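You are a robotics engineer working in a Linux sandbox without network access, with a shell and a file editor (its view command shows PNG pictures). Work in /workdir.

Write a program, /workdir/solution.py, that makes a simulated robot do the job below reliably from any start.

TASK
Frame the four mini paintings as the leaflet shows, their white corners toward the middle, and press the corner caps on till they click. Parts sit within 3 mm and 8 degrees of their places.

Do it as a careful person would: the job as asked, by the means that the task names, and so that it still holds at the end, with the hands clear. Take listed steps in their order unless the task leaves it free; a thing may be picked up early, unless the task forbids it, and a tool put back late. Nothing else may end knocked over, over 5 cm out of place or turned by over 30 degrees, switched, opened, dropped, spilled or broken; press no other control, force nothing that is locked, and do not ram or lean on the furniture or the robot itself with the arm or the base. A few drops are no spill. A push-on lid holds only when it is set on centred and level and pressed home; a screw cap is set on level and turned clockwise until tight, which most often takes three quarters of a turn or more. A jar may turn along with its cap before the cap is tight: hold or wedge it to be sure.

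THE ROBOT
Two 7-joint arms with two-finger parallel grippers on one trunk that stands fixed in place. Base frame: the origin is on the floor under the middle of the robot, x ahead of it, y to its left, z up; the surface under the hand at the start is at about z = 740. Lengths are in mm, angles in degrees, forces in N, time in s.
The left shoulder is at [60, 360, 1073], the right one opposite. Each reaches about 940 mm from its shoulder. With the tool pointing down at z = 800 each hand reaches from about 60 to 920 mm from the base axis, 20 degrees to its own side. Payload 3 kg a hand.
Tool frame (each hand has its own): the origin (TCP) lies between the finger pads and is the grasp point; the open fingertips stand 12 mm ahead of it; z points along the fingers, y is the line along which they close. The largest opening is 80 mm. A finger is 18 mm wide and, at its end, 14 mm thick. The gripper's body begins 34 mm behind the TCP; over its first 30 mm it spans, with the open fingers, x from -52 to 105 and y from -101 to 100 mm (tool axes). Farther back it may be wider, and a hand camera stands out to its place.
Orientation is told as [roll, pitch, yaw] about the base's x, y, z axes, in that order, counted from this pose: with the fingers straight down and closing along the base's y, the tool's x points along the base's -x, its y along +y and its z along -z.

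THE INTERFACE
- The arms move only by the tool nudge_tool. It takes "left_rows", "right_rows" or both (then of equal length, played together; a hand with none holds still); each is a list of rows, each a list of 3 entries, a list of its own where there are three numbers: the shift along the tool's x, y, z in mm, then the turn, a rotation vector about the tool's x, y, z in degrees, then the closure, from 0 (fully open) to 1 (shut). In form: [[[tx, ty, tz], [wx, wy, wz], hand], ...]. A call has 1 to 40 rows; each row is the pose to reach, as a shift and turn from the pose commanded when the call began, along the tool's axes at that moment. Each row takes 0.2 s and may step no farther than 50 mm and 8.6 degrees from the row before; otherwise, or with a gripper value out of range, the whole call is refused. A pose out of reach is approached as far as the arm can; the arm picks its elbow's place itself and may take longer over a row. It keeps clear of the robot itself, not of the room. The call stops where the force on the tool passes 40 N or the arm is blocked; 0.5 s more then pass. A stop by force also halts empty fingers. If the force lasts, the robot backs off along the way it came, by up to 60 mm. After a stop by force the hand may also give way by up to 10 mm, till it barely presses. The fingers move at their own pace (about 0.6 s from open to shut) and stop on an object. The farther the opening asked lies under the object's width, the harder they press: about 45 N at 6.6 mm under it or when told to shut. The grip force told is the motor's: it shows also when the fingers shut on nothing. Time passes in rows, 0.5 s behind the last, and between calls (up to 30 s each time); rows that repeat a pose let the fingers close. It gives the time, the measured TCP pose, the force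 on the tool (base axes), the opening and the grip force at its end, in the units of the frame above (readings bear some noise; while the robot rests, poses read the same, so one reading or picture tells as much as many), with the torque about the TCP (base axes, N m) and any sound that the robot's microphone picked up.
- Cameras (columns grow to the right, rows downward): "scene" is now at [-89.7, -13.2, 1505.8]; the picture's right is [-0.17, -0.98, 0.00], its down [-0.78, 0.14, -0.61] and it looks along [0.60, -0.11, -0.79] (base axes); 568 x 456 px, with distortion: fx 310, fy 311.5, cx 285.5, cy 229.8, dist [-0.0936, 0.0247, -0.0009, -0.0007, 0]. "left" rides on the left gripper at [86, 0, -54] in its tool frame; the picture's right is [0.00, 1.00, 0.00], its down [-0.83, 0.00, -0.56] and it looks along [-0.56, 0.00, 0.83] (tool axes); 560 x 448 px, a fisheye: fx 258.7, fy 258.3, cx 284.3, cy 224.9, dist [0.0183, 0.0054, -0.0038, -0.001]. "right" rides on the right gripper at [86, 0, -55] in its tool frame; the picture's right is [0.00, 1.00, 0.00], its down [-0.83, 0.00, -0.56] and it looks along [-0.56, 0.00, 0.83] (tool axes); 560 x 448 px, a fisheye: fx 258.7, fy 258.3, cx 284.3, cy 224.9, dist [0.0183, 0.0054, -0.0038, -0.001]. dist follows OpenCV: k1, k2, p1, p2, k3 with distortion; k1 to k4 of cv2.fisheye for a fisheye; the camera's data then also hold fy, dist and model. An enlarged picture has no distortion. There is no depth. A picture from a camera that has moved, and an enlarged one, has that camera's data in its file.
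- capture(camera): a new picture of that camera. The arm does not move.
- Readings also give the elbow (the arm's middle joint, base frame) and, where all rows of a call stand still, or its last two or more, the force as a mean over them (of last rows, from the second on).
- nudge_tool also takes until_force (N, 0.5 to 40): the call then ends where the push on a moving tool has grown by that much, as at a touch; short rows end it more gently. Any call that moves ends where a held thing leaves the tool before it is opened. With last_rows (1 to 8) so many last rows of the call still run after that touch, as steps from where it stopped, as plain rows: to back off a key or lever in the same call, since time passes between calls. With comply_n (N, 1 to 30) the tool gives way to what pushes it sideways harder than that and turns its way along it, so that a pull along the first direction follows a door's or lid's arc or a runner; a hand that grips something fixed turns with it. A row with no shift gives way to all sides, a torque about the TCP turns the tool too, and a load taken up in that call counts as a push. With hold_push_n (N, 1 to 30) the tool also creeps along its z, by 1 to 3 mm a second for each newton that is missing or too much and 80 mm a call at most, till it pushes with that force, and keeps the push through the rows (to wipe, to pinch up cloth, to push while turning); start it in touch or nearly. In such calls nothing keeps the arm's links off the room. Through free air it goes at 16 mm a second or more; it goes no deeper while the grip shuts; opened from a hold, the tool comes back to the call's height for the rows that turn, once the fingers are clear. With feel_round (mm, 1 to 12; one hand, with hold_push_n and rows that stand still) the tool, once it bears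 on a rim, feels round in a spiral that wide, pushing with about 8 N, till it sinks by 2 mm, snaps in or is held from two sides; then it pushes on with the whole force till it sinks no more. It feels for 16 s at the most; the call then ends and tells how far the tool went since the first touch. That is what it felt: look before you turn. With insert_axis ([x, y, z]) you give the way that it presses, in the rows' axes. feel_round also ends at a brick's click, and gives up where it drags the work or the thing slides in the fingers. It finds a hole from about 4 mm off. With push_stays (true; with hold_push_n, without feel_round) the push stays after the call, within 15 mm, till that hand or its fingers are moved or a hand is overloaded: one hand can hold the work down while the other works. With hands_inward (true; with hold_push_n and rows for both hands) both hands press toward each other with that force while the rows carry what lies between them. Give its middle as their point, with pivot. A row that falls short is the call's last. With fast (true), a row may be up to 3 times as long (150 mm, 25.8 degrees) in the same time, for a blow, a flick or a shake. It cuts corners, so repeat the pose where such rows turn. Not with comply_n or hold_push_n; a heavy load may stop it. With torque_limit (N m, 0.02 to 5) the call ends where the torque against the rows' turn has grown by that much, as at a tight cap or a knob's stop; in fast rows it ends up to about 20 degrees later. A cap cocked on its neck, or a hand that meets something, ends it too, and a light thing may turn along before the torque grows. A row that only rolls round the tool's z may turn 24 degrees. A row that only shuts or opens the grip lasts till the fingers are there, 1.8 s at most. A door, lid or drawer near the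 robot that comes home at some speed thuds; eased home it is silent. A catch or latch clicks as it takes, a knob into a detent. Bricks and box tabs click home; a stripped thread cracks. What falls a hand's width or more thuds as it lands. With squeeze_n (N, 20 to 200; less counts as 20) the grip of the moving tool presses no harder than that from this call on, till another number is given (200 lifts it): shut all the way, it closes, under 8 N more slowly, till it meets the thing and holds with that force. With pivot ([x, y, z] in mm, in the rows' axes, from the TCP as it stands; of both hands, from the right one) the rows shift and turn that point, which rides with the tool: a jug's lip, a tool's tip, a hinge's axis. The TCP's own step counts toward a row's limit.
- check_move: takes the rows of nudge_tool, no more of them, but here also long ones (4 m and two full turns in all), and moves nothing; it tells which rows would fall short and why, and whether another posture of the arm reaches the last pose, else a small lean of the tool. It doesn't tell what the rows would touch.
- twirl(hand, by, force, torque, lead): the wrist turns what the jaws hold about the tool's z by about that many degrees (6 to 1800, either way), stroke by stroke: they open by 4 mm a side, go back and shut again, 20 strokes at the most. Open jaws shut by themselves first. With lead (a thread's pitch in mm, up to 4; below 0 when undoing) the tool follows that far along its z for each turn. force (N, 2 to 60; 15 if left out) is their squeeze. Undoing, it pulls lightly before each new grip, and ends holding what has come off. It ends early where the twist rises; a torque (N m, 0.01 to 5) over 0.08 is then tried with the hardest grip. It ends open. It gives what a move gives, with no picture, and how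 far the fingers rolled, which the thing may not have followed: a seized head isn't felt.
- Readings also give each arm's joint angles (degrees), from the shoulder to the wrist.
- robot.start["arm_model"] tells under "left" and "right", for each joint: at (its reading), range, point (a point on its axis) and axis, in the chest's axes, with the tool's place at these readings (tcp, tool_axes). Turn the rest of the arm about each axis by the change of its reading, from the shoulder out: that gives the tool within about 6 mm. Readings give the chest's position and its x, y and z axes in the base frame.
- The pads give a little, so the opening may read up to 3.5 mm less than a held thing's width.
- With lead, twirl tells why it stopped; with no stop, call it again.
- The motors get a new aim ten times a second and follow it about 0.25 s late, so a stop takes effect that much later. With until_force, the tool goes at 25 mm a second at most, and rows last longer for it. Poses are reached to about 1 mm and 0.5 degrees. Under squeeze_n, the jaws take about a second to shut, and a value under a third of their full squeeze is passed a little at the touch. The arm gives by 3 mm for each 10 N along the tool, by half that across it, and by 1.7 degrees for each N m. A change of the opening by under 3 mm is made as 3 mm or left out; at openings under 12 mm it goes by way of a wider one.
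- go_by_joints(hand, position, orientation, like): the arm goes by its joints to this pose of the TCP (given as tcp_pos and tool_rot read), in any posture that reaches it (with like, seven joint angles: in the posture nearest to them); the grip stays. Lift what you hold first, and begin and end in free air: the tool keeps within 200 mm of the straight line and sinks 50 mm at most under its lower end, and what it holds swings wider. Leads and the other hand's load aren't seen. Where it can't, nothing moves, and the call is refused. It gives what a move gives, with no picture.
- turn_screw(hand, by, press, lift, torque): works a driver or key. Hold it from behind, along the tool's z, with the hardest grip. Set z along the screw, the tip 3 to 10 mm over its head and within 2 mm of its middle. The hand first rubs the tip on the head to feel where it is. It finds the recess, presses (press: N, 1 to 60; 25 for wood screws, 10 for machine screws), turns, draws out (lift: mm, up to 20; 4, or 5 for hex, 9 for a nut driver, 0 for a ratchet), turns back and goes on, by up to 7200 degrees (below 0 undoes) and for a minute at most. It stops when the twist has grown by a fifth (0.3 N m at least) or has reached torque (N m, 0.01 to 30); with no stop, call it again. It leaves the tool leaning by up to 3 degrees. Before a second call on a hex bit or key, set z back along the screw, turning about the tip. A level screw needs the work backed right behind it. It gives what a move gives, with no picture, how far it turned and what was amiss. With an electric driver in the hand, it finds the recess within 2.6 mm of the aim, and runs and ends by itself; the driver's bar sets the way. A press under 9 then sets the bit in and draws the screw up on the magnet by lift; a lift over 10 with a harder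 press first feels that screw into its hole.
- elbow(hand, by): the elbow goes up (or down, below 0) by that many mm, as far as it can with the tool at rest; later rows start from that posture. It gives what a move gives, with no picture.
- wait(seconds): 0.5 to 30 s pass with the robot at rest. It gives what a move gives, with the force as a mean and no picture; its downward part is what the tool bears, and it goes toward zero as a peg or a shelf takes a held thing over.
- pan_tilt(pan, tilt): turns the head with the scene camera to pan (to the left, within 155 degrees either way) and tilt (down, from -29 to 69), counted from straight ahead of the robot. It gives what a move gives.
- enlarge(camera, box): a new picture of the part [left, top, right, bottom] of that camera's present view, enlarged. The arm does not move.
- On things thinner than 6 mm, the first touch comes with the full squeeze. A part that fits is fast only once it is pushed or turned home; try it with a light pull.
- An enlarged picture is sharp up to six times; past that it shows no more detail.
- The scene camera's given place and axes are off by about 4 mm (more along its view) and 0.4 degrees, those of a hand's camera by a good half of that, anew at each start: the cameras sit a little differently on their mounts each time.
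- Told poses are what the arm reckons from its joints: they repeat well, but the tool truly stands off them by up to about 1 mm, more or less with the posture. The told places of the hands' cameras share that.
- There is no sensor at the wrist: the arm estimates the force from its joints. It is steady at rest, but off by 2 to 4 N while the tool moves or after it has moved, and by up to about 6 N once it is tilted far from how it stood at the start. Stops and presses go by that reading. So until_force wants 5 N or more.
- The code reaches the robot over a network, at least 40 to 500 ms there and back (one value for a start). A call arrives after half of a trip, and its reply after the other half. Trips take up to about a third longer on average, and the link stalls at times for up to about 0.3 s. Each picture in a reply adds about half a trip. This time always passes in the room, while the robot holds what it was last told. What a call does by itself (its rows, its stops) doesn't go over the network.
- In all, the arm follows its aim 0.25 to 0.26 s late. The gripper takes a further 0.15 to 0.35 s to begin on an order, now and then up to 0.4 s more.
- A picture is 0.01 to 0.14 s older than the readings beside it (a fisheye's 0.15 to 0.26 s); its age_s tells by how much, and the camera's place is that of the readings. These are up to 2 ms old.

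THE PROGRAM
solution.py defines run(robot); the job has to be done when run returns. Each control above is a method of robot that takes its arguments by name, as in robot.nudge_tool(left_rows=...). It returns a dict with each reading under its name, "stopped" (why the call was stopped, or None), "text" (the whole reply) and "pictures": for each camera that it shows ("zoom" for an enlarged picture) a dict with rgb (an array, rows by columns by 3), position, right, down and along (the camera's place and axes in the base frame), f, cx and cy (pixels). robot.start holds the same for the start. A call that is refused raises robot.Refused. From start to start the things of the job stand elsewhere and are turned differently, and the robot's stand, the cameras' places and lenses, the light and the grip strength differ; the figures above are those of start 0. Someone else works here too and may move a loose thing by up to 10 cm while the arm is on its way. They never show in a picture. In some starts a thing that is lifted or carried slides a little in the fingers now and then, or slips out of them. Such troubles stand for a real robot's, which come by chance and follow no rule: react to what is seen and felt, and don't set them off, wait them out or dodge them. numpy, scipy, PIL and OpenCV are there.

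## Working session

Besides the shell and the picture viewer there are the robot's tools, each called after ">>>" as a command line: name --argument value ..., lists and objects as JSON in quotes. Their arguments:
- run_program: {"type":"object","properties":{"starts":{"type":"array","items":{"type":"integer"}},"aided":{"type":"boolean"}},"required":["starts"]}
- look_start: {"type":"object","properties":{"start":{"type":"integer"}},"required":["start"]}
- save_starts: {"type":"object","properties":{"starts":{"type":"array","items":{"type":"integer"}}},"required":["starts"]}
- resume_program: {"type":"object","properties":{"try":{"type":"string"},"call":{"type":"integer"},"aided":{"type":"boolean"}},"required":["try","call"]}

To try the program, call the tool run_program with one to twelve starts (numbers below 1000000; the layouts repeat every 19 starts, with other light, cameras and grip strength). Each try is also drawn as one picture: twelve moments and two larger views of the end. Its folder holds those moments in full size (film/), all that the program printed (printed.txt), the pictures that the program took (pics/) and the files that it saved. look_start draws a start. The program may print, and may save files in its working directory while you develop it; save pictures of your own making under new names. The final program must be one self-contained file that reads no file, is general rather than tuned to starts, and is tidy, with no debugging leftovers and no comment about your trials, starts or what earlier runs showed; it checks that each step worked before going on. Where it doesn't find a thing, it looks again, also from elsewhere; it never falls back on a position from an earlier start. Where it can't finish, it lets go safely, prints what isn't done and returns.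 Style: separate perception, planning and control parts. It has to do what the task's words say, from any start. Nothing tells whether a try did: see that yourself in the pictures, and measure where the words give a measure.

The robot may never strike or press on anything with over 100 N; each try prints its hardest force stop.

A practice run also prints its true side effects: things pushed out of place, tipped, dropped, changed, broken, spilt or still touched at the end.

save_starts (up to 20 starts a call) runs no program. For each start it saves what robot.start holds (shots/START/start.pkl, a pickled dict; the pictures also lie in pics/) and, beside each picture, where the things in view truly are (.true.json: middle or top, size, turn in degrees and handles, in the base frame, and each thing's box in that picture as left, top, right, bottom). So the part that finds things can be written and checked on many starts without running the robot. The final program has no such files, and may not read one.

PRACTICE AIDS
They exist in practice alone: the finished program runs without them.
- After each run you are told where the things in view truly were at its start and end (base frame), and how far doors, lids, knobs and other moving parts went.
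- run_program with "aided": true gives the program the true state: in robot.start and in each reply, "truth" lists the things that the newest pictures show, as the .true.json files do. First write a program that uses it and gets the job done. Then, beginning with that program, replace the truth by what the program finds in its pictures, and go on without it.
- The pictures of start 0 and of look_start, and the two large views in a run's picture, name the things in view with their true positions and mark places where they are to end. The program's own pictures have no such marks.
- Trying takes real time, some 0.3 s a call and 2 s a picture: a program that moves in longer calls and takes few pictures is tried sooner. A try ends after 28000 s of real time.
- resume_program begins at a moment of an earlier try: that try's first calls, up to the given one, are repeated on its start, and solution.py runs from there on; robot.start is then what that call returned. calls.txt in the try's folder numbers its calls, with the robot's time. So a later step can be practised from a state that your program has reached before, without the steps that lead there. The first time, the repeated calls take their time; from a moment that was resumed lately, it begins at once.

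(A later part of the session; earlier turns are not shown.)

```bash
cd /workdir; ls -la . src dev; cat src/a_geometry.py src/c_robot.py
```

```text
.:
total 112
drwxr-xr-x 10 agent agent  4096 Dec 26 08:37 .
drwxr-xr-x 22 root  root   4096 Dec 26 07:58 ..
-rw-r--r--  1 agent agent 28044 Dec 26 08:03 all_truth.txt
drwxr-xr-x  2 agent agent  4096 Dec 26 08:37 data
drwxr-xr-x  2 agent agent  4096 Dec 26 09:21 dev
drwxr-xr-x  2 agent agent  4096 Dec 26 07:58 pics
drwxr-xr-x 30 agent agent  4096 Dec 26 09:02 runs
drwxr-xr-x 21 agent agent  4096 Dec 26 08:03 shots
-rw-r--r--  1 agent agent 37071 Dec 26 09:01 solution.py
drwxr-xr-x  2 agent agent  4096 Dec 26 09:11 src
drwxr-xr-x  3 agent agent  4096 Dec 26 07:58 start0
drwxr-xr-x  2 agent agent  4096 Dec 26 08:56 v

dev:
total 100
drwxr-xr-x  2 agent agent 4096 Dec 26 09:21 .
drwxr-xr-x 10 agent agent 4096 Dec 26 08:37 ..
-rw-r--r--  1 agent agent 2868 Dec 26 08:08 base.py
-rw-r--r--  1 agent agent 1178 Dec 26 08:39 dbg.py
-rw-r--r--  1 agent agent 2356 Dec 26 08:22 drv.py
-rw-r--r--  1 agent agent 2862 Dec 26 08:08 e2.py
-rw-r--r--  1 agent agent  681 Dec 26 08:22 e3.py
-rw-r--r--  1 agent agent 7358 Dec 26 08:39 e4.py
-rw-r--r--  1 agent agent 3511 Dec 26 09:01 e5.py
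-rw-r--r--  1 agent agent 1142 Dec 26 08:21 find0.py
-rw-r--r--  1 agent agent 3186 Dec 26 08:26 lib.py
-rw-r--r--  1 agent agent 1149 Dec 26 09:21 lib2.py
-rw-r--r--  1 agent agent 1553 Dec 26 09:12 m_col.py
-rw-r--r--  1 agent agent 3115 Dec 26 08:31 m_fing.py
-rw-r--r--  1 agent agent 1617 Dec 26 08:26 m_panel.py
-rw-r--r--  1 agent agent 2629 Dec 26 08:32 m_parts.py
-rw-r--r--  1 agent agent  113 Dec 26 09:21 mk.py
-rw-r--r--  1 agent agent  616 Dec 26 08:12 mont.py
-rw-r--r--  1 agent agent 1398 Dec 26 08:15 rect.py
-rw-r--r--  1 agent agent  951 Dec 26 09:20 t.py
-rw-r--r--  1 agent agent 1377 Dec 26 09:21 t_det.py
-rw-r--r--  1 agent agent  451 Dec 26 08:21 t_find.py
-rw-r--r--  1 agent agent  890 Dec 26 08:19 t_kin.py
-rw-r--r--  1 agent agent  614 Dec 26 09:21 t_show.py

src:
total 72
drwxr-xr-x  2 agent agent  4096 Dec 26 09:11 .
drwxr-xr-x 10 agent agent  4096 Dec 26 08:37 ..
-rw-r--r--  1 agent agent  5875 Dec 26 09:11 a_geometry.py
-rw-r--r--  1 agent agent  4371 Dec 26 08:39 c_robot.py
-rw-r--r--  1 agent agent 14680 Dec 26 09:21 d_picture.py
-rw-r--r--  1 agent agent  5913 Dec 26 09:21 e_kit.py
-rw-r--r--  1 agent agent 15357 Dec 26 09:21 f_find.py
-rw-r--r--  1 agent agent  4354 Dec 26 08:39 h_control.py
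import itertools
from dataclasses import dataclass
from functools import cached_property

import cv2
import numpy as np
from scipy.spatial.transform import Rotation

# ======================================================================================
# Geometry. Poses are 4 x 4 matrices, lengths mm, angles degrees.
# ======================================================================================

EX, EY, EZ = np.eye(3)


def pose(rotation=None, position=(0, 0, 0)):
    result = np.eye(4)
    if rotation is not None:
        result[:3, :3] = rotation
    result[:3, 3] = position
    return result


def poses(rotations, positions):
    """An array of poses, from rotations and positions that broadcast together."""
    count = np.broadcast_shapes(np.shape(rotations)[:-2], np.shape(positions)[:-1])
    result = np.tile(np.eye(4), (*count, 1, 1))
    result[..., :3, :3], result[..., :3, 3] = rotations, positions
    return result.reshape(-1, 4, 4)


def grid(*values):
    """All combinations of the values, one to a row."""
    return np.stack(np.meshgrid(*values, indexing='ij'), axis=-1).reshape(-1, len(values)).astype(float)


def shift(x=0.0, y=0.0, z=0.0):
    return pose(None, (x, y, z))


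def rot(vector):
    """Rotation matrix (or matrices) of a rotation vector in degrees."""
    return Rotation.from_rotvec(np.asarray(vector, float), degrees=True).as_matrix()


def rotvec(matrix):
    return Rotation.from_matrix(matrix[..., :3, :3]).as_rotvec(degrees=True)


def turn(axis, angle):
    return pose(rot(np.asarray(axis) * angle))


def inverse(frame):
    back = frame[:3, :3].T
    return pose(back, -back @ frame[:3, 3])


def apply(frame, points):
    return np.asarray(points) @ frame[:3, :3].T + frame[:3, 3]


def apply_each(frames, points):
    """The points as each of the frames places them."""
    return points @ frames[:, :3, :3].transpose(0, 2, 1) + frames[:, None, :3, 3]


def unit(vectors):
    vectors = np.asarray(vectors, float)
    return vectors / (np.linalg.norm(vectors, axis=-1, keepdims=True) + 1e-12)


def angle_between(a, b):
    return np.degrees(np.arccos(np.clip(np.sum(unit(a) * unit(b), axis=-1), -1, 1)))


def apart(a, b):
    """Distance and angle between two poses."""
    return np.linalg.norm(a[:3, 3] - b[:3, 3]), np.linalg.norm(rotvec(a[:3, :3].T @ b[:3, :3]))


def swing(a, b):
    """The smallest rotation that takes direction a to direction b."""
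    axis = np.cross(a, b)
    if np.linalg.norm(axis) < 1e-9:
        axis = np.cross(a, np.eye(3)[np.argmin(np.abs(a))])
    return rot(unit(axis) * angle_between(a, b))


def axes(z, y):
    """The rotation with the given z axis whose y axis is nearest to y."""
    z = unit(z)
    x = unit(np.cross(y, z))
    return np.column_stack([x, np.cross(z, x), z])


def raised(frame, height):
    return shift(z=height) @ frame


def tilt(frame):
    return angle_between(frame[..., :3, 2], EZ)


def heading(frame):
    return np.degrees(np.arctan2(frame[1, 0], frame[0, 0]))


class Boxes:
    """A set of oriented boxes."""

    SIGNS = np.array(list(itertools.product((-1.0, 1.0), repeat=3)))

    def __init__(self, frames=(), halves=()):
        self.frames = np.asarray(frames, float).reshape(-1, 4, 4)
        self.halves = np.asarray(halves, float).reshape(-1, 3)

    @classmethod
    def spanning(cls, *spans):
        """Boxes along the axes, each given as (x0, x1, y0, y1, z0, z1)."""
        spans = np.asarray(spans, float).reshape(-1, 3, 2)
        return cls([pose(None, span.mean(1)) for span in spans], np.ptp(spans, axis=2) / 2)

    def __len__(self):
        return len(self.halves)

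    def __add__(self, other):
        return Boxes(np.concatenate([self.frames, other.frames]), np.concatenate([self.halves, other.halves]))

    def moved(self, frame):
        return Boxes(frame @ self.frames, self.halves)

    def grown(self, margin):
        return Boxes(self.frames, self.halves + margin)

    def corners(self):
        local = self.SIGNS[None] * self.halves[:, None]
        return (local @ self.frames[:, :3, :3].transpose(0, 2, 1) + self.frames[:, None, :3, 3]).reshape(-1, 3)

    def clearance(self, other, far=40.0):
        """The least gap to the other boxes by separating axes, at most far; below zero they overlap."""
        offset = other.frames[None, :, :3, 3] - self.frames[:, None, :3, 3]
        outside = np.abs(np.einsum('abi,bij->abj', offset, other.frames[:, :3, :3])) - other.halves[None]
        i, j = np.nonzero(outside.max(2, initial=-np.inf) - np.linalg.norm(self.halves, axis=1)[:, None] < far)
        if not len(i):
            return far
        mine, theirs = self.frames[i, :3, :3].transpose(0, 2, 1), other.frames[j, :3, :3].transpose(0, 2, 1)
        crossed = np.cross(mine[:, :, None], theirs[:, None]).reshape(-1, 9, 3)
        lines = np.concatenate([mine, theirs, crossed], axis=1)
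        lengths = np.linalg.norm(lines, axis=2)
        reach = sum((np.abs(lines @ rows.transpose(0, 2, 1)) * halves[:, None]).sum(2)
                    for rows, halves in ((mine, self.halves[i]), (theirs, other.halves[j])))
        gaps = (np.abs(np.einsum('pki,pi->pk', lines, offset[i, j])) - reach) / np.maximum(lengths, 1e-3)
        return min(far, np.where(lengths > 1e-3, gaps, -np.inf).max(1).min())

    def hide(self, eye, points):
        """Which of the points the boxes hide from the eye."""
        hidden = np.zeros(len(points), bool)
        for frame, half in zip(self.frames, self.halves):
            start = (eye - frame[:3, 3]) @ frame[:3, :3]
            ray = (points - eye) @ frame[:3, :3]
            ray = np.where(np.abs(ray) < 1e-9, 1e-9, ray)
            a, b = (-half - start) / ray, (half - start) / ray
            enter, leave = np.minimum(a, b).max(1), np.maximum(a, b).min(1)
            hidden |= (enter < leave) & (enter < 1) & (leave > 0)
        return hidden


# ======================================================================================
# The robot's own shape and kinematics
# ======================================================================================

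TOOL_DOWN = np.diag([-1.0, 1.0, -1.0])


class Kinematics:
    """One arm's joints, from the model that the robot tells at the start."""

    def __init__(self, start, side):
        model = start['arm_model'][side]
        chest = pose(np.array(start['chest axes']).T, start['chest position'])
        self.home = np.array(model['at'])
        self.low, self.high = np.array(model['range']).T
        self.points = apply(chest, model['point'])
        self.axes = unit(np.array(model['axis']) @ chest[:3, :3].T)
        self.tool = chest @ pose(Rotation.from_matrix(np.array(model['tool_axes']).T).as_matrix(), model['tcp'])
        self.shoulder = self.points[1]

    def forward(self, joints):
        """For each row of joint angles: the tool's pose, and a point on each joint's axis with that axis."""
        count = len(joints)
        turns = rot(((joints - self.home)[:, :, None] * self.axes).reshape(-1, 3)).reshape(count, 7, 3, 3)
        frame = np.tile(np.eye(4), (count, 1, 1))
        step = frame.copy()
        points, lines = np.empty((2, count, 7, 3))
        for k in range(7):
            points[:, k] = frame[:, :3, :3] @ self.points[k] + frame[:, :3, 3]
            lines[:, k] = frame[:, :3, :3] @ self.axes[k]
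            step[:, :3, :3] = turns[:, k]
            step[:, :3, 3] = self.points[k] - turns[:, k] @ self.points[k]
            frame = frame @ step
        return frame @ self.tool, points, lines

    def solve(self, goals, margin=5.0):
        """Elbow-up joint angles for each goal, and whether they reach it."""
        goals = np.asarray(goals).reshape(-1, 4, 4)
        low, high = self.low + margin, self.high - margin
        low[3] += 25.0
        rest = np.array([0.0, 20.0, 0.0, 120.0, 0.0, 45.0, 0.0])
        joints = np.tile(rest, (len(goals), 1))
        way = goals[:, :3, 3] - 150 * goals[:, :3, 2] - self.shoulder
        joints[:, 0] = np.degrees(np.arctan2(way[:, 1], way[:, 0])) * self.axes[0, 2]
        tools, _, lines = self.forward(joints)
        local = tools[:, :3, :3].transpose(0, 2, 1) @ goals[:, :3, :3]
        twist = np.degrees(np.arctan2(local[:, 1, 0] - local[:, 0, 1], local[:, 0, 0] + local[:, 1, 1]))
        middle = (low[6] + high[6]) / 2
        joints[:, 6] = (twist * np.sum(lines[:, 6] * tools[:, :3, 2], 1) - middle + 180) % 360 - 180 + middle
        ease = np.array([1.0, 1.0, 0.4, 1.0, 1.0, 1.0, 1.0])
        for _ in range(45):
            joints = np.clip(joints, low, high)
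            tools, points, lines = self.forward(joints)
            error = np.hstack([(goals[:, :3, 3] - tools[:, :3, 3]) / 300,
                               np.radians(rotvec(goals[:, :3, :3] @ tools[:, :3, :3].transpose(0, 2, 1)))])
            if np.abs(error).max() < 2e-3:
                break
            rows = np.concatenate([np.cross(lines, tools[:, None, :3, 3] - points) / 300, lines], axis=2)
            free = np.tile(ease, (len(goals), 1))
            for _ in range(2):
                scaled = rows * free[:, :, None]
                normal = rows.transpose(0, 2, 1) @ scaled + 2e-3 * np.eye(6)
                step = np.degrees(scaled @ np.linalg.solve(normal, error[:, :, None]))[:, :, 0]
                free[((joints <= low) & (step < 0)) | ((joints >= high) & (step > 0))] = 0
            joints = joints + step * np.minimum(1, 15 / (np.abs(step).max(1, keepdims=True) + 1e-9))
        return np.clip(joints, low, high), (np.abs(error).max(1) < 4e-3) & (np.abs(joints[:, 2]) < 75)


def finger_boxes(gap, widest=None):
    """The fingers, in the tool's frame, over all openings from gap to widest."""
    inner, outer = gap / 2, (gap if widest is None else widest) / 2
    steps = ((0.0, 13.5, -6.0, 12.0), (3.0, 20.0, -14.0, -6.0), (7.0, 27.0, -34.0, -14.0))
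    return Boxes.spanning(*[(-9, 9, *sorted((side * (inner + near), side * (outer + far))), back, front)
                            for near, far, back, front in steps for side in (-1, 1)])


PALM = Boxes.spanning((-22, 22, -102, 102, -100, -34))
HAND = PALM + Boxes.spanning((-53, -22, -17, 17, -110, -58), (60, 106, -22, 22, -110, -42),
                             (-60, 60, -60, 60, -300, -100))
```

```bash
cd /workdir; cat src/d_picture.py src/e_kit.py
```

```text
# ======================================================================================
# Perception: pictures, and fitting outlines to their edges
# ======================================================================================

def told_frame(shot):
    """The pose that the robot tells for the camera of a picture."""
    told = np.column_stack([shot['right'], shot['down'], shot['along']])
    return pose(Rotation.from_matrix(told).as_matrix(), shot['position'])


class Picture:
    """A picture with the pose of its camera. blinds are boxes of the robot that stand in its view."""

    FAINT = 0.022
    DIRECTIONS = 8

    def __init__(self, shot, frame=None, blinds=Boxes(), grey=(100.0, 100.0, 100.0)):
        self.frame = told_frame(shot) if frame is None else frame
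        self.rgb = shot['rgb'].astype(np.float32)
        self.size = np.array(self.rgb.shape[1::-1])
        self.focal = np.array([shot['f'], shot.get('fy', shot['f'])])
        self.centre = np.array([shot['cx'], shot['cy']])
        self.model, self.dist = shot.get('model'), shot.get('dist')
        self.blinds, self.grey = blinds, np.array(grey)
        self._blurred = {}

    @property
    def eye(self):
        return self.frame[:3, 3]

    def correct(self, change):
        self.frame, self.blinds = change @ self.frame, self.blinds.moved(change)

    def project(self, points):
        """The pixel of each point, and whether it lies in the picture."""
        local = (np.asarray(points) - self.eye) @ self.frame[:3, :3]
        x, y, z = local[..., 0], local[..., 1], local[..., 2]
        if self.model == 'fisheye':
            radius = np.hypot(x, y) + 1e-9
            angle = np.arctan2(radius, z)
            scale = angle * np.polyval([*self.dist[::-1], 1.0], angle * angle) / radius
            u, v, ahead = x * scale, y * scale, angle < 1.05
        else:
            ahead = z > 0.3 * np.hypot(x, y)
            z = np.maximum(z, 1.0)
            u, v = x / z, y / z
            if self.model:
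                k1, k2, p1, p2, k3 = self.dist
                r2 = np.minimum(u * u + v * v, 4.0)
                scale = 1 + r2 * (k1 + r2 * (k2 + r2 * k3))
                u, v = (u * scale + 2 * p1 * u * v + p2 * (r2 + 2 * u * u),
                        v * scale + p1 * (r2 + 2 * v * v) + 2 * p2 * u * v)
        pixels = np.stack([u, v], axis=-1) * self.focal + self.centre
        return pixels, ahead & np.all((pixels > 3) & (pixels < self.size - 4), axis=-1)

    def shows(self, points, *occluders):
        seen = self.project(points)[1]
        for boxes in (self.blinds, *occluders):
            seen &= ~boxes.hide(self.eye, points)
        return seen

    def sample(self, pixels, blur=0.6):
        """The colours at an array of pixels."""
        if blur not in self._blurred:
            self._blurred[blur] = cv2.GaussianBlur(self.rgb, (0, 0), blur)
        flat = np.asarray(pixels, np.float32).reshape(-1, 2)
        padded = np.resize(flat, (len(flat) // 1024 + 1, 1024, 2))
        colours = cv2.remap(self._blurred[blur], padded, None, cv2.INTER_LINEAR, borderMode=cv2.BORDER_REPLICATE)
        return colours.reshape(-1, 3)[:len(flat)].reshape(*np.shape(pixels)[:-1], 3)

    def colours(self, points, blur=0.6):
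        """The colours at points in the room, balanced so that the work board is (1, 1, 1)."""
        return self.sample(self.project(points)[0], blur) / self.grey

    @classmethod
    def edge_strength(cls, slope, slant, colour):
        """From 0 to 1, how clear an edge is, given the change of colour per pixel across and along it."""
        contrast = np.maximum(slope - 1.2 * slant, 0) / (np.linalg.norm(colour, axis=-1) + 30)
        return contrast ** 2 / (contrast ** 2 + cls.FAINT ** 2)

    @cached_property
    def edge_maps(self):
        """For each direction and pixel, how clearly an edge runs that way nearby."""
        smooth = cv2.GaussianBlur(self.rgb, (0, 0), 0.7)
        down, right = np.gradient(smooth, axis=(0, 1))
        maps = []
        for angle in np.arange(self.DIRECTIONS) * np.pi / self.DIRECTIONS:
            c, s = np.float32(np.cos(angle)), np.float32(np.sin(angle))
            slope, slant = np.linalg.norm(c * down - s * right, axis=2), np.linalg.norm(c * right + s * down, axis=2)
            strength = cv2.GaussianBlur(self.edge_strength(slope, slant, smooth), (0, 0), 0.8)
            maps.append(cv2.dilate(strength, np.ones((3, 3))))
        return np.array(maps)

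    @cached_property
    def spot_map(self):
        """For each pixel, how clearly a small dark spot lies nearby."""
        light = np.log(cv2.GaussianBlur(self.rgb.mean(2), (0, 0), 0.7) + 4)
        lines = [np.ones((1, 15)), np.ones((15, 1)), np.eye(11), np.eye(11)[::-1]]
        depth = np.min([cv2.morphologyEx(light, cv2.MORPH_BLACKHAT, line.astype(np.uint8)) for line in lines], axis=0)
        return cv2.dilate(np.clip(depth / 0.4 - 0.2, 0, 1), np.ones((5, 5)))

    def cells(self, pixels):
        return tuple(np.moveaxis(np.clip(np.rint(pixels).astype(int), 0, self.size - 1), -1, 0)[::-1])

    def dark_spots(self, points):
        return self.spot_map[self.cells(self.project(points)[0])]

    def edges(self, points, tangents):
        """How clearly an edge runs near each point along its tangent."""
        pixels = self.project(points)[0]
        along = self.project(points + tangents)[0] - pixels
        way = np.rint(np.arctan2(along[..., 1], along[..., 0]) / np.pi * self.DIRECTIONS).astype(int)
        return self.edge_maps[(way % self.DIRECTIONS, *self.cells(pixels))]


class Shape:
    """What shows of a thing: sharp edges, turned surfaces, and the solids that hide them."""

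    def __init__(self, solids=Boxes()):
        self.solids = solids
        self.points, self.tangents = np.empty((2, 0, 3))
        self.normals = np.empty((0, 2, 3))
        self.weights = np.empty(0)
        self.turned, self.holes = np.empty((0, 6)), np.empty((0, 4))

    def add(self, points, tangents, first, second, weight):
        points, tangents, first, second = np.broadcast_arrays(points, tangents, first, second)
        self.points = np.vstack([self.points, points])
        self.tangents = np.vstack([self.tangents, tangents])
        self.normals = np.vstack([self.normals, np.stack([first, second], axis=1)])
        self.weights = np.append(self.weights, np.full(len(points), weight))

    def line(self, start, end, first, second=None, step=3.0, weight=1.0):
        """An edge between the faces with the normals first and second."""
        start, end = np.array(start, float), np.array(end, float)
        count = max(2, round(np.linalg.norm(end - start) / step))
        points = start + ((np.arange(count) + 0.5) / count)[:, None] * (end - start)
        self.add(points, unit(end - start), first, first if second is None else second, weight)

    def box(self, span, step=3.0, weight=1.0, skip=()):
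        """The edges of a box, but for those of the faces (axis, side) in skip."""
        span = np.reshape(span, (3, 2))
        for along in range(3):
            a, b = (along + 1) % 3, (along + 2) % 3
            for i, j in itertools.product((0, 1), repeat=2):
                if (a, i) not in skip and (b, j) not in skip:
                    ends = np.zeros((2, 3))
                    ends[:, along], ends[:, a], ends[:, b] = span[along], span[a, i], span[b, j]
                    self.line(*ends, np.eye(3)[a] * (2 * i - 1), np.eye(3)[b] * (2 * j - 1), step, weight)

    def circle(self, centre, radius, facing, rim=False, count=10, weight=1.0):
        """A hole's mouth, or the rim of a cylinder, on a face whose normal is facing * z."""
        angles = np.linspace(0, 2 * np.pi, count, endpoint=False)
        out = np.column_stack([np.cos(angles), np.sin(angles), np.zeros(count)])
        self.add(centre + radius * out, np.cross(EZ, out), facing * EZ, out if rim else facing * EZ, weight)

    def hole(self, centre, radius, facing):
        self.circle(centre, radius, facing)
        self.holes = np.vstack([self.holes, (*centre, facing)])

    def lathe(self, x, y, radii, heights, slopes=0.0):
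        """A surface turned about an upright axis; slopes are the angles of its normals above the level."""
        rows = np.column_stack(np.broadcast_arrays(x, y, radii, heights, np.cos(np.radians(slopes)),
                                                   np.sin(np.radians(slopes))))
        self.turned = np.vstack([self.turned, rows])

    def outline(self, eye):
        """The points, tangents and weights of the edges that face an eye (in the shape's own frame)."""
        facing = np.einsum('nkj,nj->nk', self.normals, unit(eye - self.points)).max(1) > 0.08
        found = [(self.points[facing], self.tangents[facing], self.weights[facing])]
        x, y, radius, z, outward, upward = self.turned.T
        cosine = (radius - upward * (eye[2] - z) / outward) / (np.hypot(eye[0] - x, eye[1] - y) + 1e-6)
        for side in (-1, 1):
            angle = np.arctan2(eye[1] - y, eye[0] - x) + side * np.arccos(np.clip(cosine, -1, 1))
            points = np.column_stack([x + radius * np.cos(angle), y + radius * np.sin(angle), z])
            normals = np.column_stack([outward * np.cos(angle), outward * np.sin(angle), upward])
            real = np.abs(cosine) < 1
            found.append((points[real], unit(np.cross(normals, eye - points))[real], np.ones(real.sum())))
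        points, tangents, weights = map(np.concatenate, zip(*found))
        clear = ~self.solids.grown(-0.6).hide(eye, points)
        return points[clear], tangents[clear], weights[clear]


class Match:
    """The visible edge points of a placed shape, each with the picture's edge found within reach (mm) of it."""

    def __init__(self, shape, frame, picture, occluders, reach):
        local, tangents, weights = shape.outline(apply(inverse(frame), picture.eye))
        seen = picture.shows(apply(frame, local), occluders)
        self.picture, self.local, self.weights = picture, local[seen], weights[seen]
        points, tangents = apply(frame, self.local), tangents[seen] @ frame[:3, :3].T
        pixels = picture.project(points)[0]
        along = picture.project(points + tangents)[0] - pixels
        self.across = unit(along)[:, ::-1] * (1, -1)
        sideways = picture.project(points + unit(np.cross(tangents, points - picture.eye)))[0] - pixels
        self.scale = np.abs(np.sum(sideways * self.across, axis=1)) + 1e-6
        self.pixels = self.found = pixels
        self.strength = np.zeros(len(points))
        if len(points):
            self._search(unit(along), max(2.0, reach * np.median(self.scale)))

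    def _search(self, along, reach):
        step = 1 if reach < 14 else 2 if reach < 28 else 4
        offsets = np.arange(-(reach // step) - 2, reach // step + 3) * step
        line = self.pixels[:, None] + offsets[:, None] * self.across[:, None]
        length = max(1.5 * step, min(4.0, 0.5 * np.median(self.scale)))
        before, middle, after = (self.picture.sample(line + k * length * along[:, None], 0.6 * step)
                                 for k in (-1, 0, 1))
        mean = (before + middle + after) / 3
        slope = np.linalg.norm(mean[:, 2:] - mean[:, :-2], axis=2) / 2
        slant = np.linalg.norm(after - before, axis=2)[:, 1:-1] / (2 * length / step)
        left, peak, right = slope[:, :-2], slope[:, 1:-1], slope[:, 2:]
        strength = Picture.edge_strength(slope, slant, mean[:, 1:-1])[:, 1:-1] * ((peak >= left) & (peak > right))
        pick = np.arange(len(line)), np.argmax(strength * np.exp(-1.2 * (offsets[2:-2] / reach) ** 2), axis=1)
        fine = (left - right)[pick] / np.minimum(2 * (left - 2 * peak + right)[pick], -1e-6)
        self.found = self.pixels + (offsets[2:-2][pick[1]] + step * np.clip(fine, -0.5, 0.5))[:, None] * self.across
        self.strength = strength[pick]

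    def misses(self, frame):
        """How far (mm) each point lies off its edge when the shape is at frame."""
        pixels = self.picture.project(apply(frame, self.local))[0]
        return np.sum((pixels - self.found) * self.across, axis=1) / self.scale

    def agreement(self, frame):
        """For each point, from 0 to 1, how well an edge bears it out."""
        return self.strength * np.exp(-0.5 * (self.misses(frame) / (0.3 + 0.6 / self.scale)) ** 2)


def fit_terms(terms, spread, reaches):
    """Least squares for parameters that are zero give or take spread.

    Each term is (shape, picture, occluders, place), where place(parameters) is the shape's pose.
    """
    spread = np.asarray(spread, float)
    values = np.zeros(len(spread))
    probes = np.diag(np.full(len(spread), 0.02))
    for reach in reaches:
        matches = [Match(shape, place(values), picture, occluders, reach) for shape, picture, occluders, place in terms]

        def misses(at):
            return np.concatenate([match.misses(term[3](at)) for match, term in zip(matches, terms)])

        noise = np.concatenate([0.15 + 0.5 / match.scale for match in matches])
        trust = np.concatenate([match.strength * match.weights for match in matches]) / noise ** 2
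        origin, base = values, misses(values)
        slopes = np.column_stack([(misses(values + probe) - base) / 0.02 for probe in probes])
        for softness in (1.0, 0.6, 0.4, 0.3):
            residual = base + slopes @ (values - origin)
            weight = 0.25 * trust / (1 + (residual / np.maximum(softness * reach, noise)) ** 2) ** 2
            normal = slopes.T @ (slopes * weight[:, None]) + np.diag(spread ** -2)
            values = values - np.linalg.solve(normal, slopes.T @ (weight * residual) + values / spread ** 2)
    return values


def nudged(frame, values, basis=np.eye(3)):
    """The pose shifted and turned about its own origin by six values along the axes of basis."""
    return pose(rot(basis @ values[3:6]) @ frame[:3, :3], frame[:3, 3] + basis @ values[:3])


def fit(shape, frame, pictures, spread, reaches, occluders=Boxes(), basis=np.eye(3)):
    """The pose near frame at which the shape's edges lie on those in the pictures."""
    terms = [(shape, picture, occluders, lambda values: nudged(frame, values, basis)) for picture in pictures]
    return nudged(frame, fit_terms(terms, spread, reaches), basis)


def support(shape, frame, pictures, occluders=Boxes()):
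    """The share of the shape's visible edges that the pictures bear out, and how much of them is visible."""
    matches = [Match(shape, frame, picture, occluders, 1.0) for picture in pictures]
    amount = sum(match.weights.sum() for match in matches)
    return sum(match.weights @ match.agreement(frame) for match in matches) / (amount + 3), amount


# ======================================================================================
# The kit and its leaflet. The board's frame lies on top of the work board, under the
# middle of the back panel, with x toward the panel's hanger.
# ======================================================================================

BOARD_THICKNESS = 18.0
BOARD_SPAN = np.array([[-175.0, 145.0], [-360.0, 360.0]])
PANEL_TOP, PEG_TOP, POST_TOP = 9.0, 21.0, 41.0
LEAFLET_LEAN = 20.0
QUARTERS = ((1, 1), (1, -1), (-1, 1), (-1, -1))
ACROSS = turn(EZ, -90)


def board_shape():
    """The work board with the back panel in its jig."""
    shape = Shape()
    for s in (-1, 1):
        shape.line((s * 93.9, -70 if s < 0 else 20, PANEL_TOP), (s * 93.9, 70, PANEL_TOP), EZ, step=6)
        shape.line((BOARD_SPAN[0, (s + 1) // 2], -355, 0), (BOARD_SPAN[0, (s + 1) // 2], 355, 0), EZ, step=12)
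        shape.line((-170, s * 360, 0), (140, s * 360, 0), EZ, step=12)
    for s, t in QUARTERS:
        shape.line((s * 93.9, t * 75, PANEL_TOP), (s * 93.9, t * 110, PANEL_TOP), EZ, step=5)
        shape.line((s * 90, t * 114, PANEL_TOP), (0, t * 114, PANEL_TOP), EZ, step=6)
        shape.line((s * 101.7, t * 76, 7.4), (s * 101.7, t * 120, 7.4), EZ, step=5)
        shape.line((s * 94, t * 121.7, 7.4), (0, t * 121.7, 7.4), EZ, step=6)
        shape.lathe(s * 84, t * 104, 2.9, np.linspace(12, 38, 14))
        shape.circle((s * 84, t * 104, POST_TOP), 2.9, 1, rim=True)
        for y in (30, 58):
            shape.lathe(s * 34, t * y, 2.9, np.linspace(10, 18, 4))
            shape.circle((s * 34, t * y, PEG_TOP), 2.9, 1, rim=True)
    return shape


def spacer_shape():
    span = (-26, 26, -16, 16, -10, 10)
    shape = Shape(Boxes.spanning(span))
    shape.box(span, step=2.5)
    for s, t in QUARTERS:
        shape.hole((s * 14, 0, t * 10), 3.5, t)
    return shape


def painting_shape():
    span = (-35, 35, -25, 25, -8, 8)
    shape = Shape(Boxes.spanning(span))
    shape.box(span, step=2.5)
    return shape


def rail_shape(length, laps):
    """A rail whose half laps are at its top (laps = 1) or its bottom (laps = -1)."""
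    end, shoulder = length / 2, length / 2 - 18
    whole, short = (-end, end, -9, 9, *sorted((0, 12 * laps))), (-shoulder, shoulder, -9, 9, *sorted((0, -12 * laps)))
    shape = Shape(Boxes.spanning(whole, short, (-shoulder, shoulder, -9, 9, -2, 2)))
    shape.box(whole, step=4, weight=0.6, skip=[(2, int(laps < 0))])
    shape.box(short, step=4, weight=0.6, skip=[(2, int(laps > 0))])
    for s, t in QUARTERS:
        shape.line((s * shoulder, t * 9, 0), (s * end, t * 9, 0), -laps * EZ, t * EY)
        shape.line((s * end, t * 9, 0), (s * end, 0, 0), -laps * EZ, s * EX)
        shape.hole((s * (end - 9), 0, 6 * (laps + t)), 3.8, t)
    return shape


def cap_shape():
    shape = Shape()
    shape.circle((0, 0, -6.75), 7.5, -1, rim=True, count=28)
    shape.circle((0, 0, 4.35), 7.5, 1, rim=True, count=28)
    shape.hole((0, 0, -6.75), 3.3, -1)
    shape.lathe(0, 0, 7.5, np.linspace(-5.8, 3.4, 7))
    return shape


@dataclass(eq=False)
class Kind:
    """A kind of part. Its frame lies in its middle, with x along it and z up in the finished frame."""

    name: str
    tint: str
    size: tuple
    shape: Shape
    places: list
    lead: float
    symmetries: tuple = (np.eye(4), turn(EZ, 180))
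    white_corner: tuple = None

    def __post_init__(self):
        self.half = np.array(self.size) / 2
        self.box = Boxes(np.eye(4), self.half)
        self.solids = self.shape.solids if len(self.shape.solids) else self.box
        self.slender = self.size[0] > 100


def painting(colour, quarter):
    place = shift(34 * quarter[0], 44 * quarter[1], PANEL_TOP + 16) @ ACROSS
    return Kind(f'{colour} painting', colour, (70, 50, 16), painting_shape(), [place], 12.0, (np.eye(4),),
                (29 * quarter[1], -19 * quarter[0], 8))


BOARD = board_shape()
SPACER = Kind('spacer', 'pale wood', (52, 32, 20), spacer_shape(),
              [shift(34 * s, 44 * t, PANEL_TOP + 10) @ ACROSS for s, t in QUARTERS], PEG_TOP - PANEL_TOP)
PAINTINGS = [painting(*entry) for entry in zip(('teal', 'pink', 'gold', 'blue'), QUARTERS)]
LONG_RAIL = Kind('long rail', 'dark wood', (226, 18, 24), rail_shape(226, -1),
                 [shift(84 * s, 0, PANEL_TOP + 12) @ ACROSS for s in (1, -1)], POST_TOP - PANEL_TOP)
SHORT_RAIL = Kind('short rail', 'dark wood', (186, 18, 24), rail_shape(186, 1),
                  [shift(0, 104 * s, PANEL_TOP + 12) for s in (1, -1)], POST_TOP - PANEL_TOP - 12)
CAP = Kind('cap', 'gold', (15, 15, 13.5), cap_shape(),
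           [shift(84 * s, 104 * t, PANEL_TOP + 24 + 6.75) for s, t in QUARTERS], POST_TOP - PANEL_TOP - 24,
           tuple(turn(EZ, angle) for angle in range(0, 360, 15)))
STEPS = ([SPACER], PAINTINGS, [LONG_RAIL], [SHORT_RAIL], [CAP])
KINDS = [kind for step in STEPS for kind in step]


@dataclass(eq=False)
class Part:
    kind: Kind
    frame: np.ndarray
    score: float = 0.0
    seated: bool = False

    @property
    def solids(self):
        return self.kind.solids.moved(self.frame)


def solids_of(parts):
    return sum((part.solids for part in parts), Boxes())


def leaflet_boxes():
    """The leaflet's tent, from the middle of its lower front edge."""
    face = Boxes.spanning((0, 30, -212, 212, 0, 285)).moved(turn(EY, LEAFLET_LEAN))
    return face + Boxes.spanning((96, 195, -212, 212, 0, 265), (40, 96, -212, 212, 0, 110))


def pads_shape():
    """The edges of the wide open fingers' dark pads, in the tool's frame."""
    shape = Shape()
    for s in (-1, 1):
        shape.line((8.75, s * 49.2, -4.8), (8.75, s * 49.2, 7), EX, step=0.7)
        shape.line((7.75, s * 48.2, -5.8), (-7.75, s * 48.2, -5.8), -EZ, step=0.7)
        shape.line((8.75, s * 41, 9.27), (8.75, s * 47.5, 9.27), EX, step=0.35)
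        shape.line((-8.75, s * 41, -5.8), (-8.75, s * 47.5, -5.8), -EZ, step=0.35)
    return shape
```

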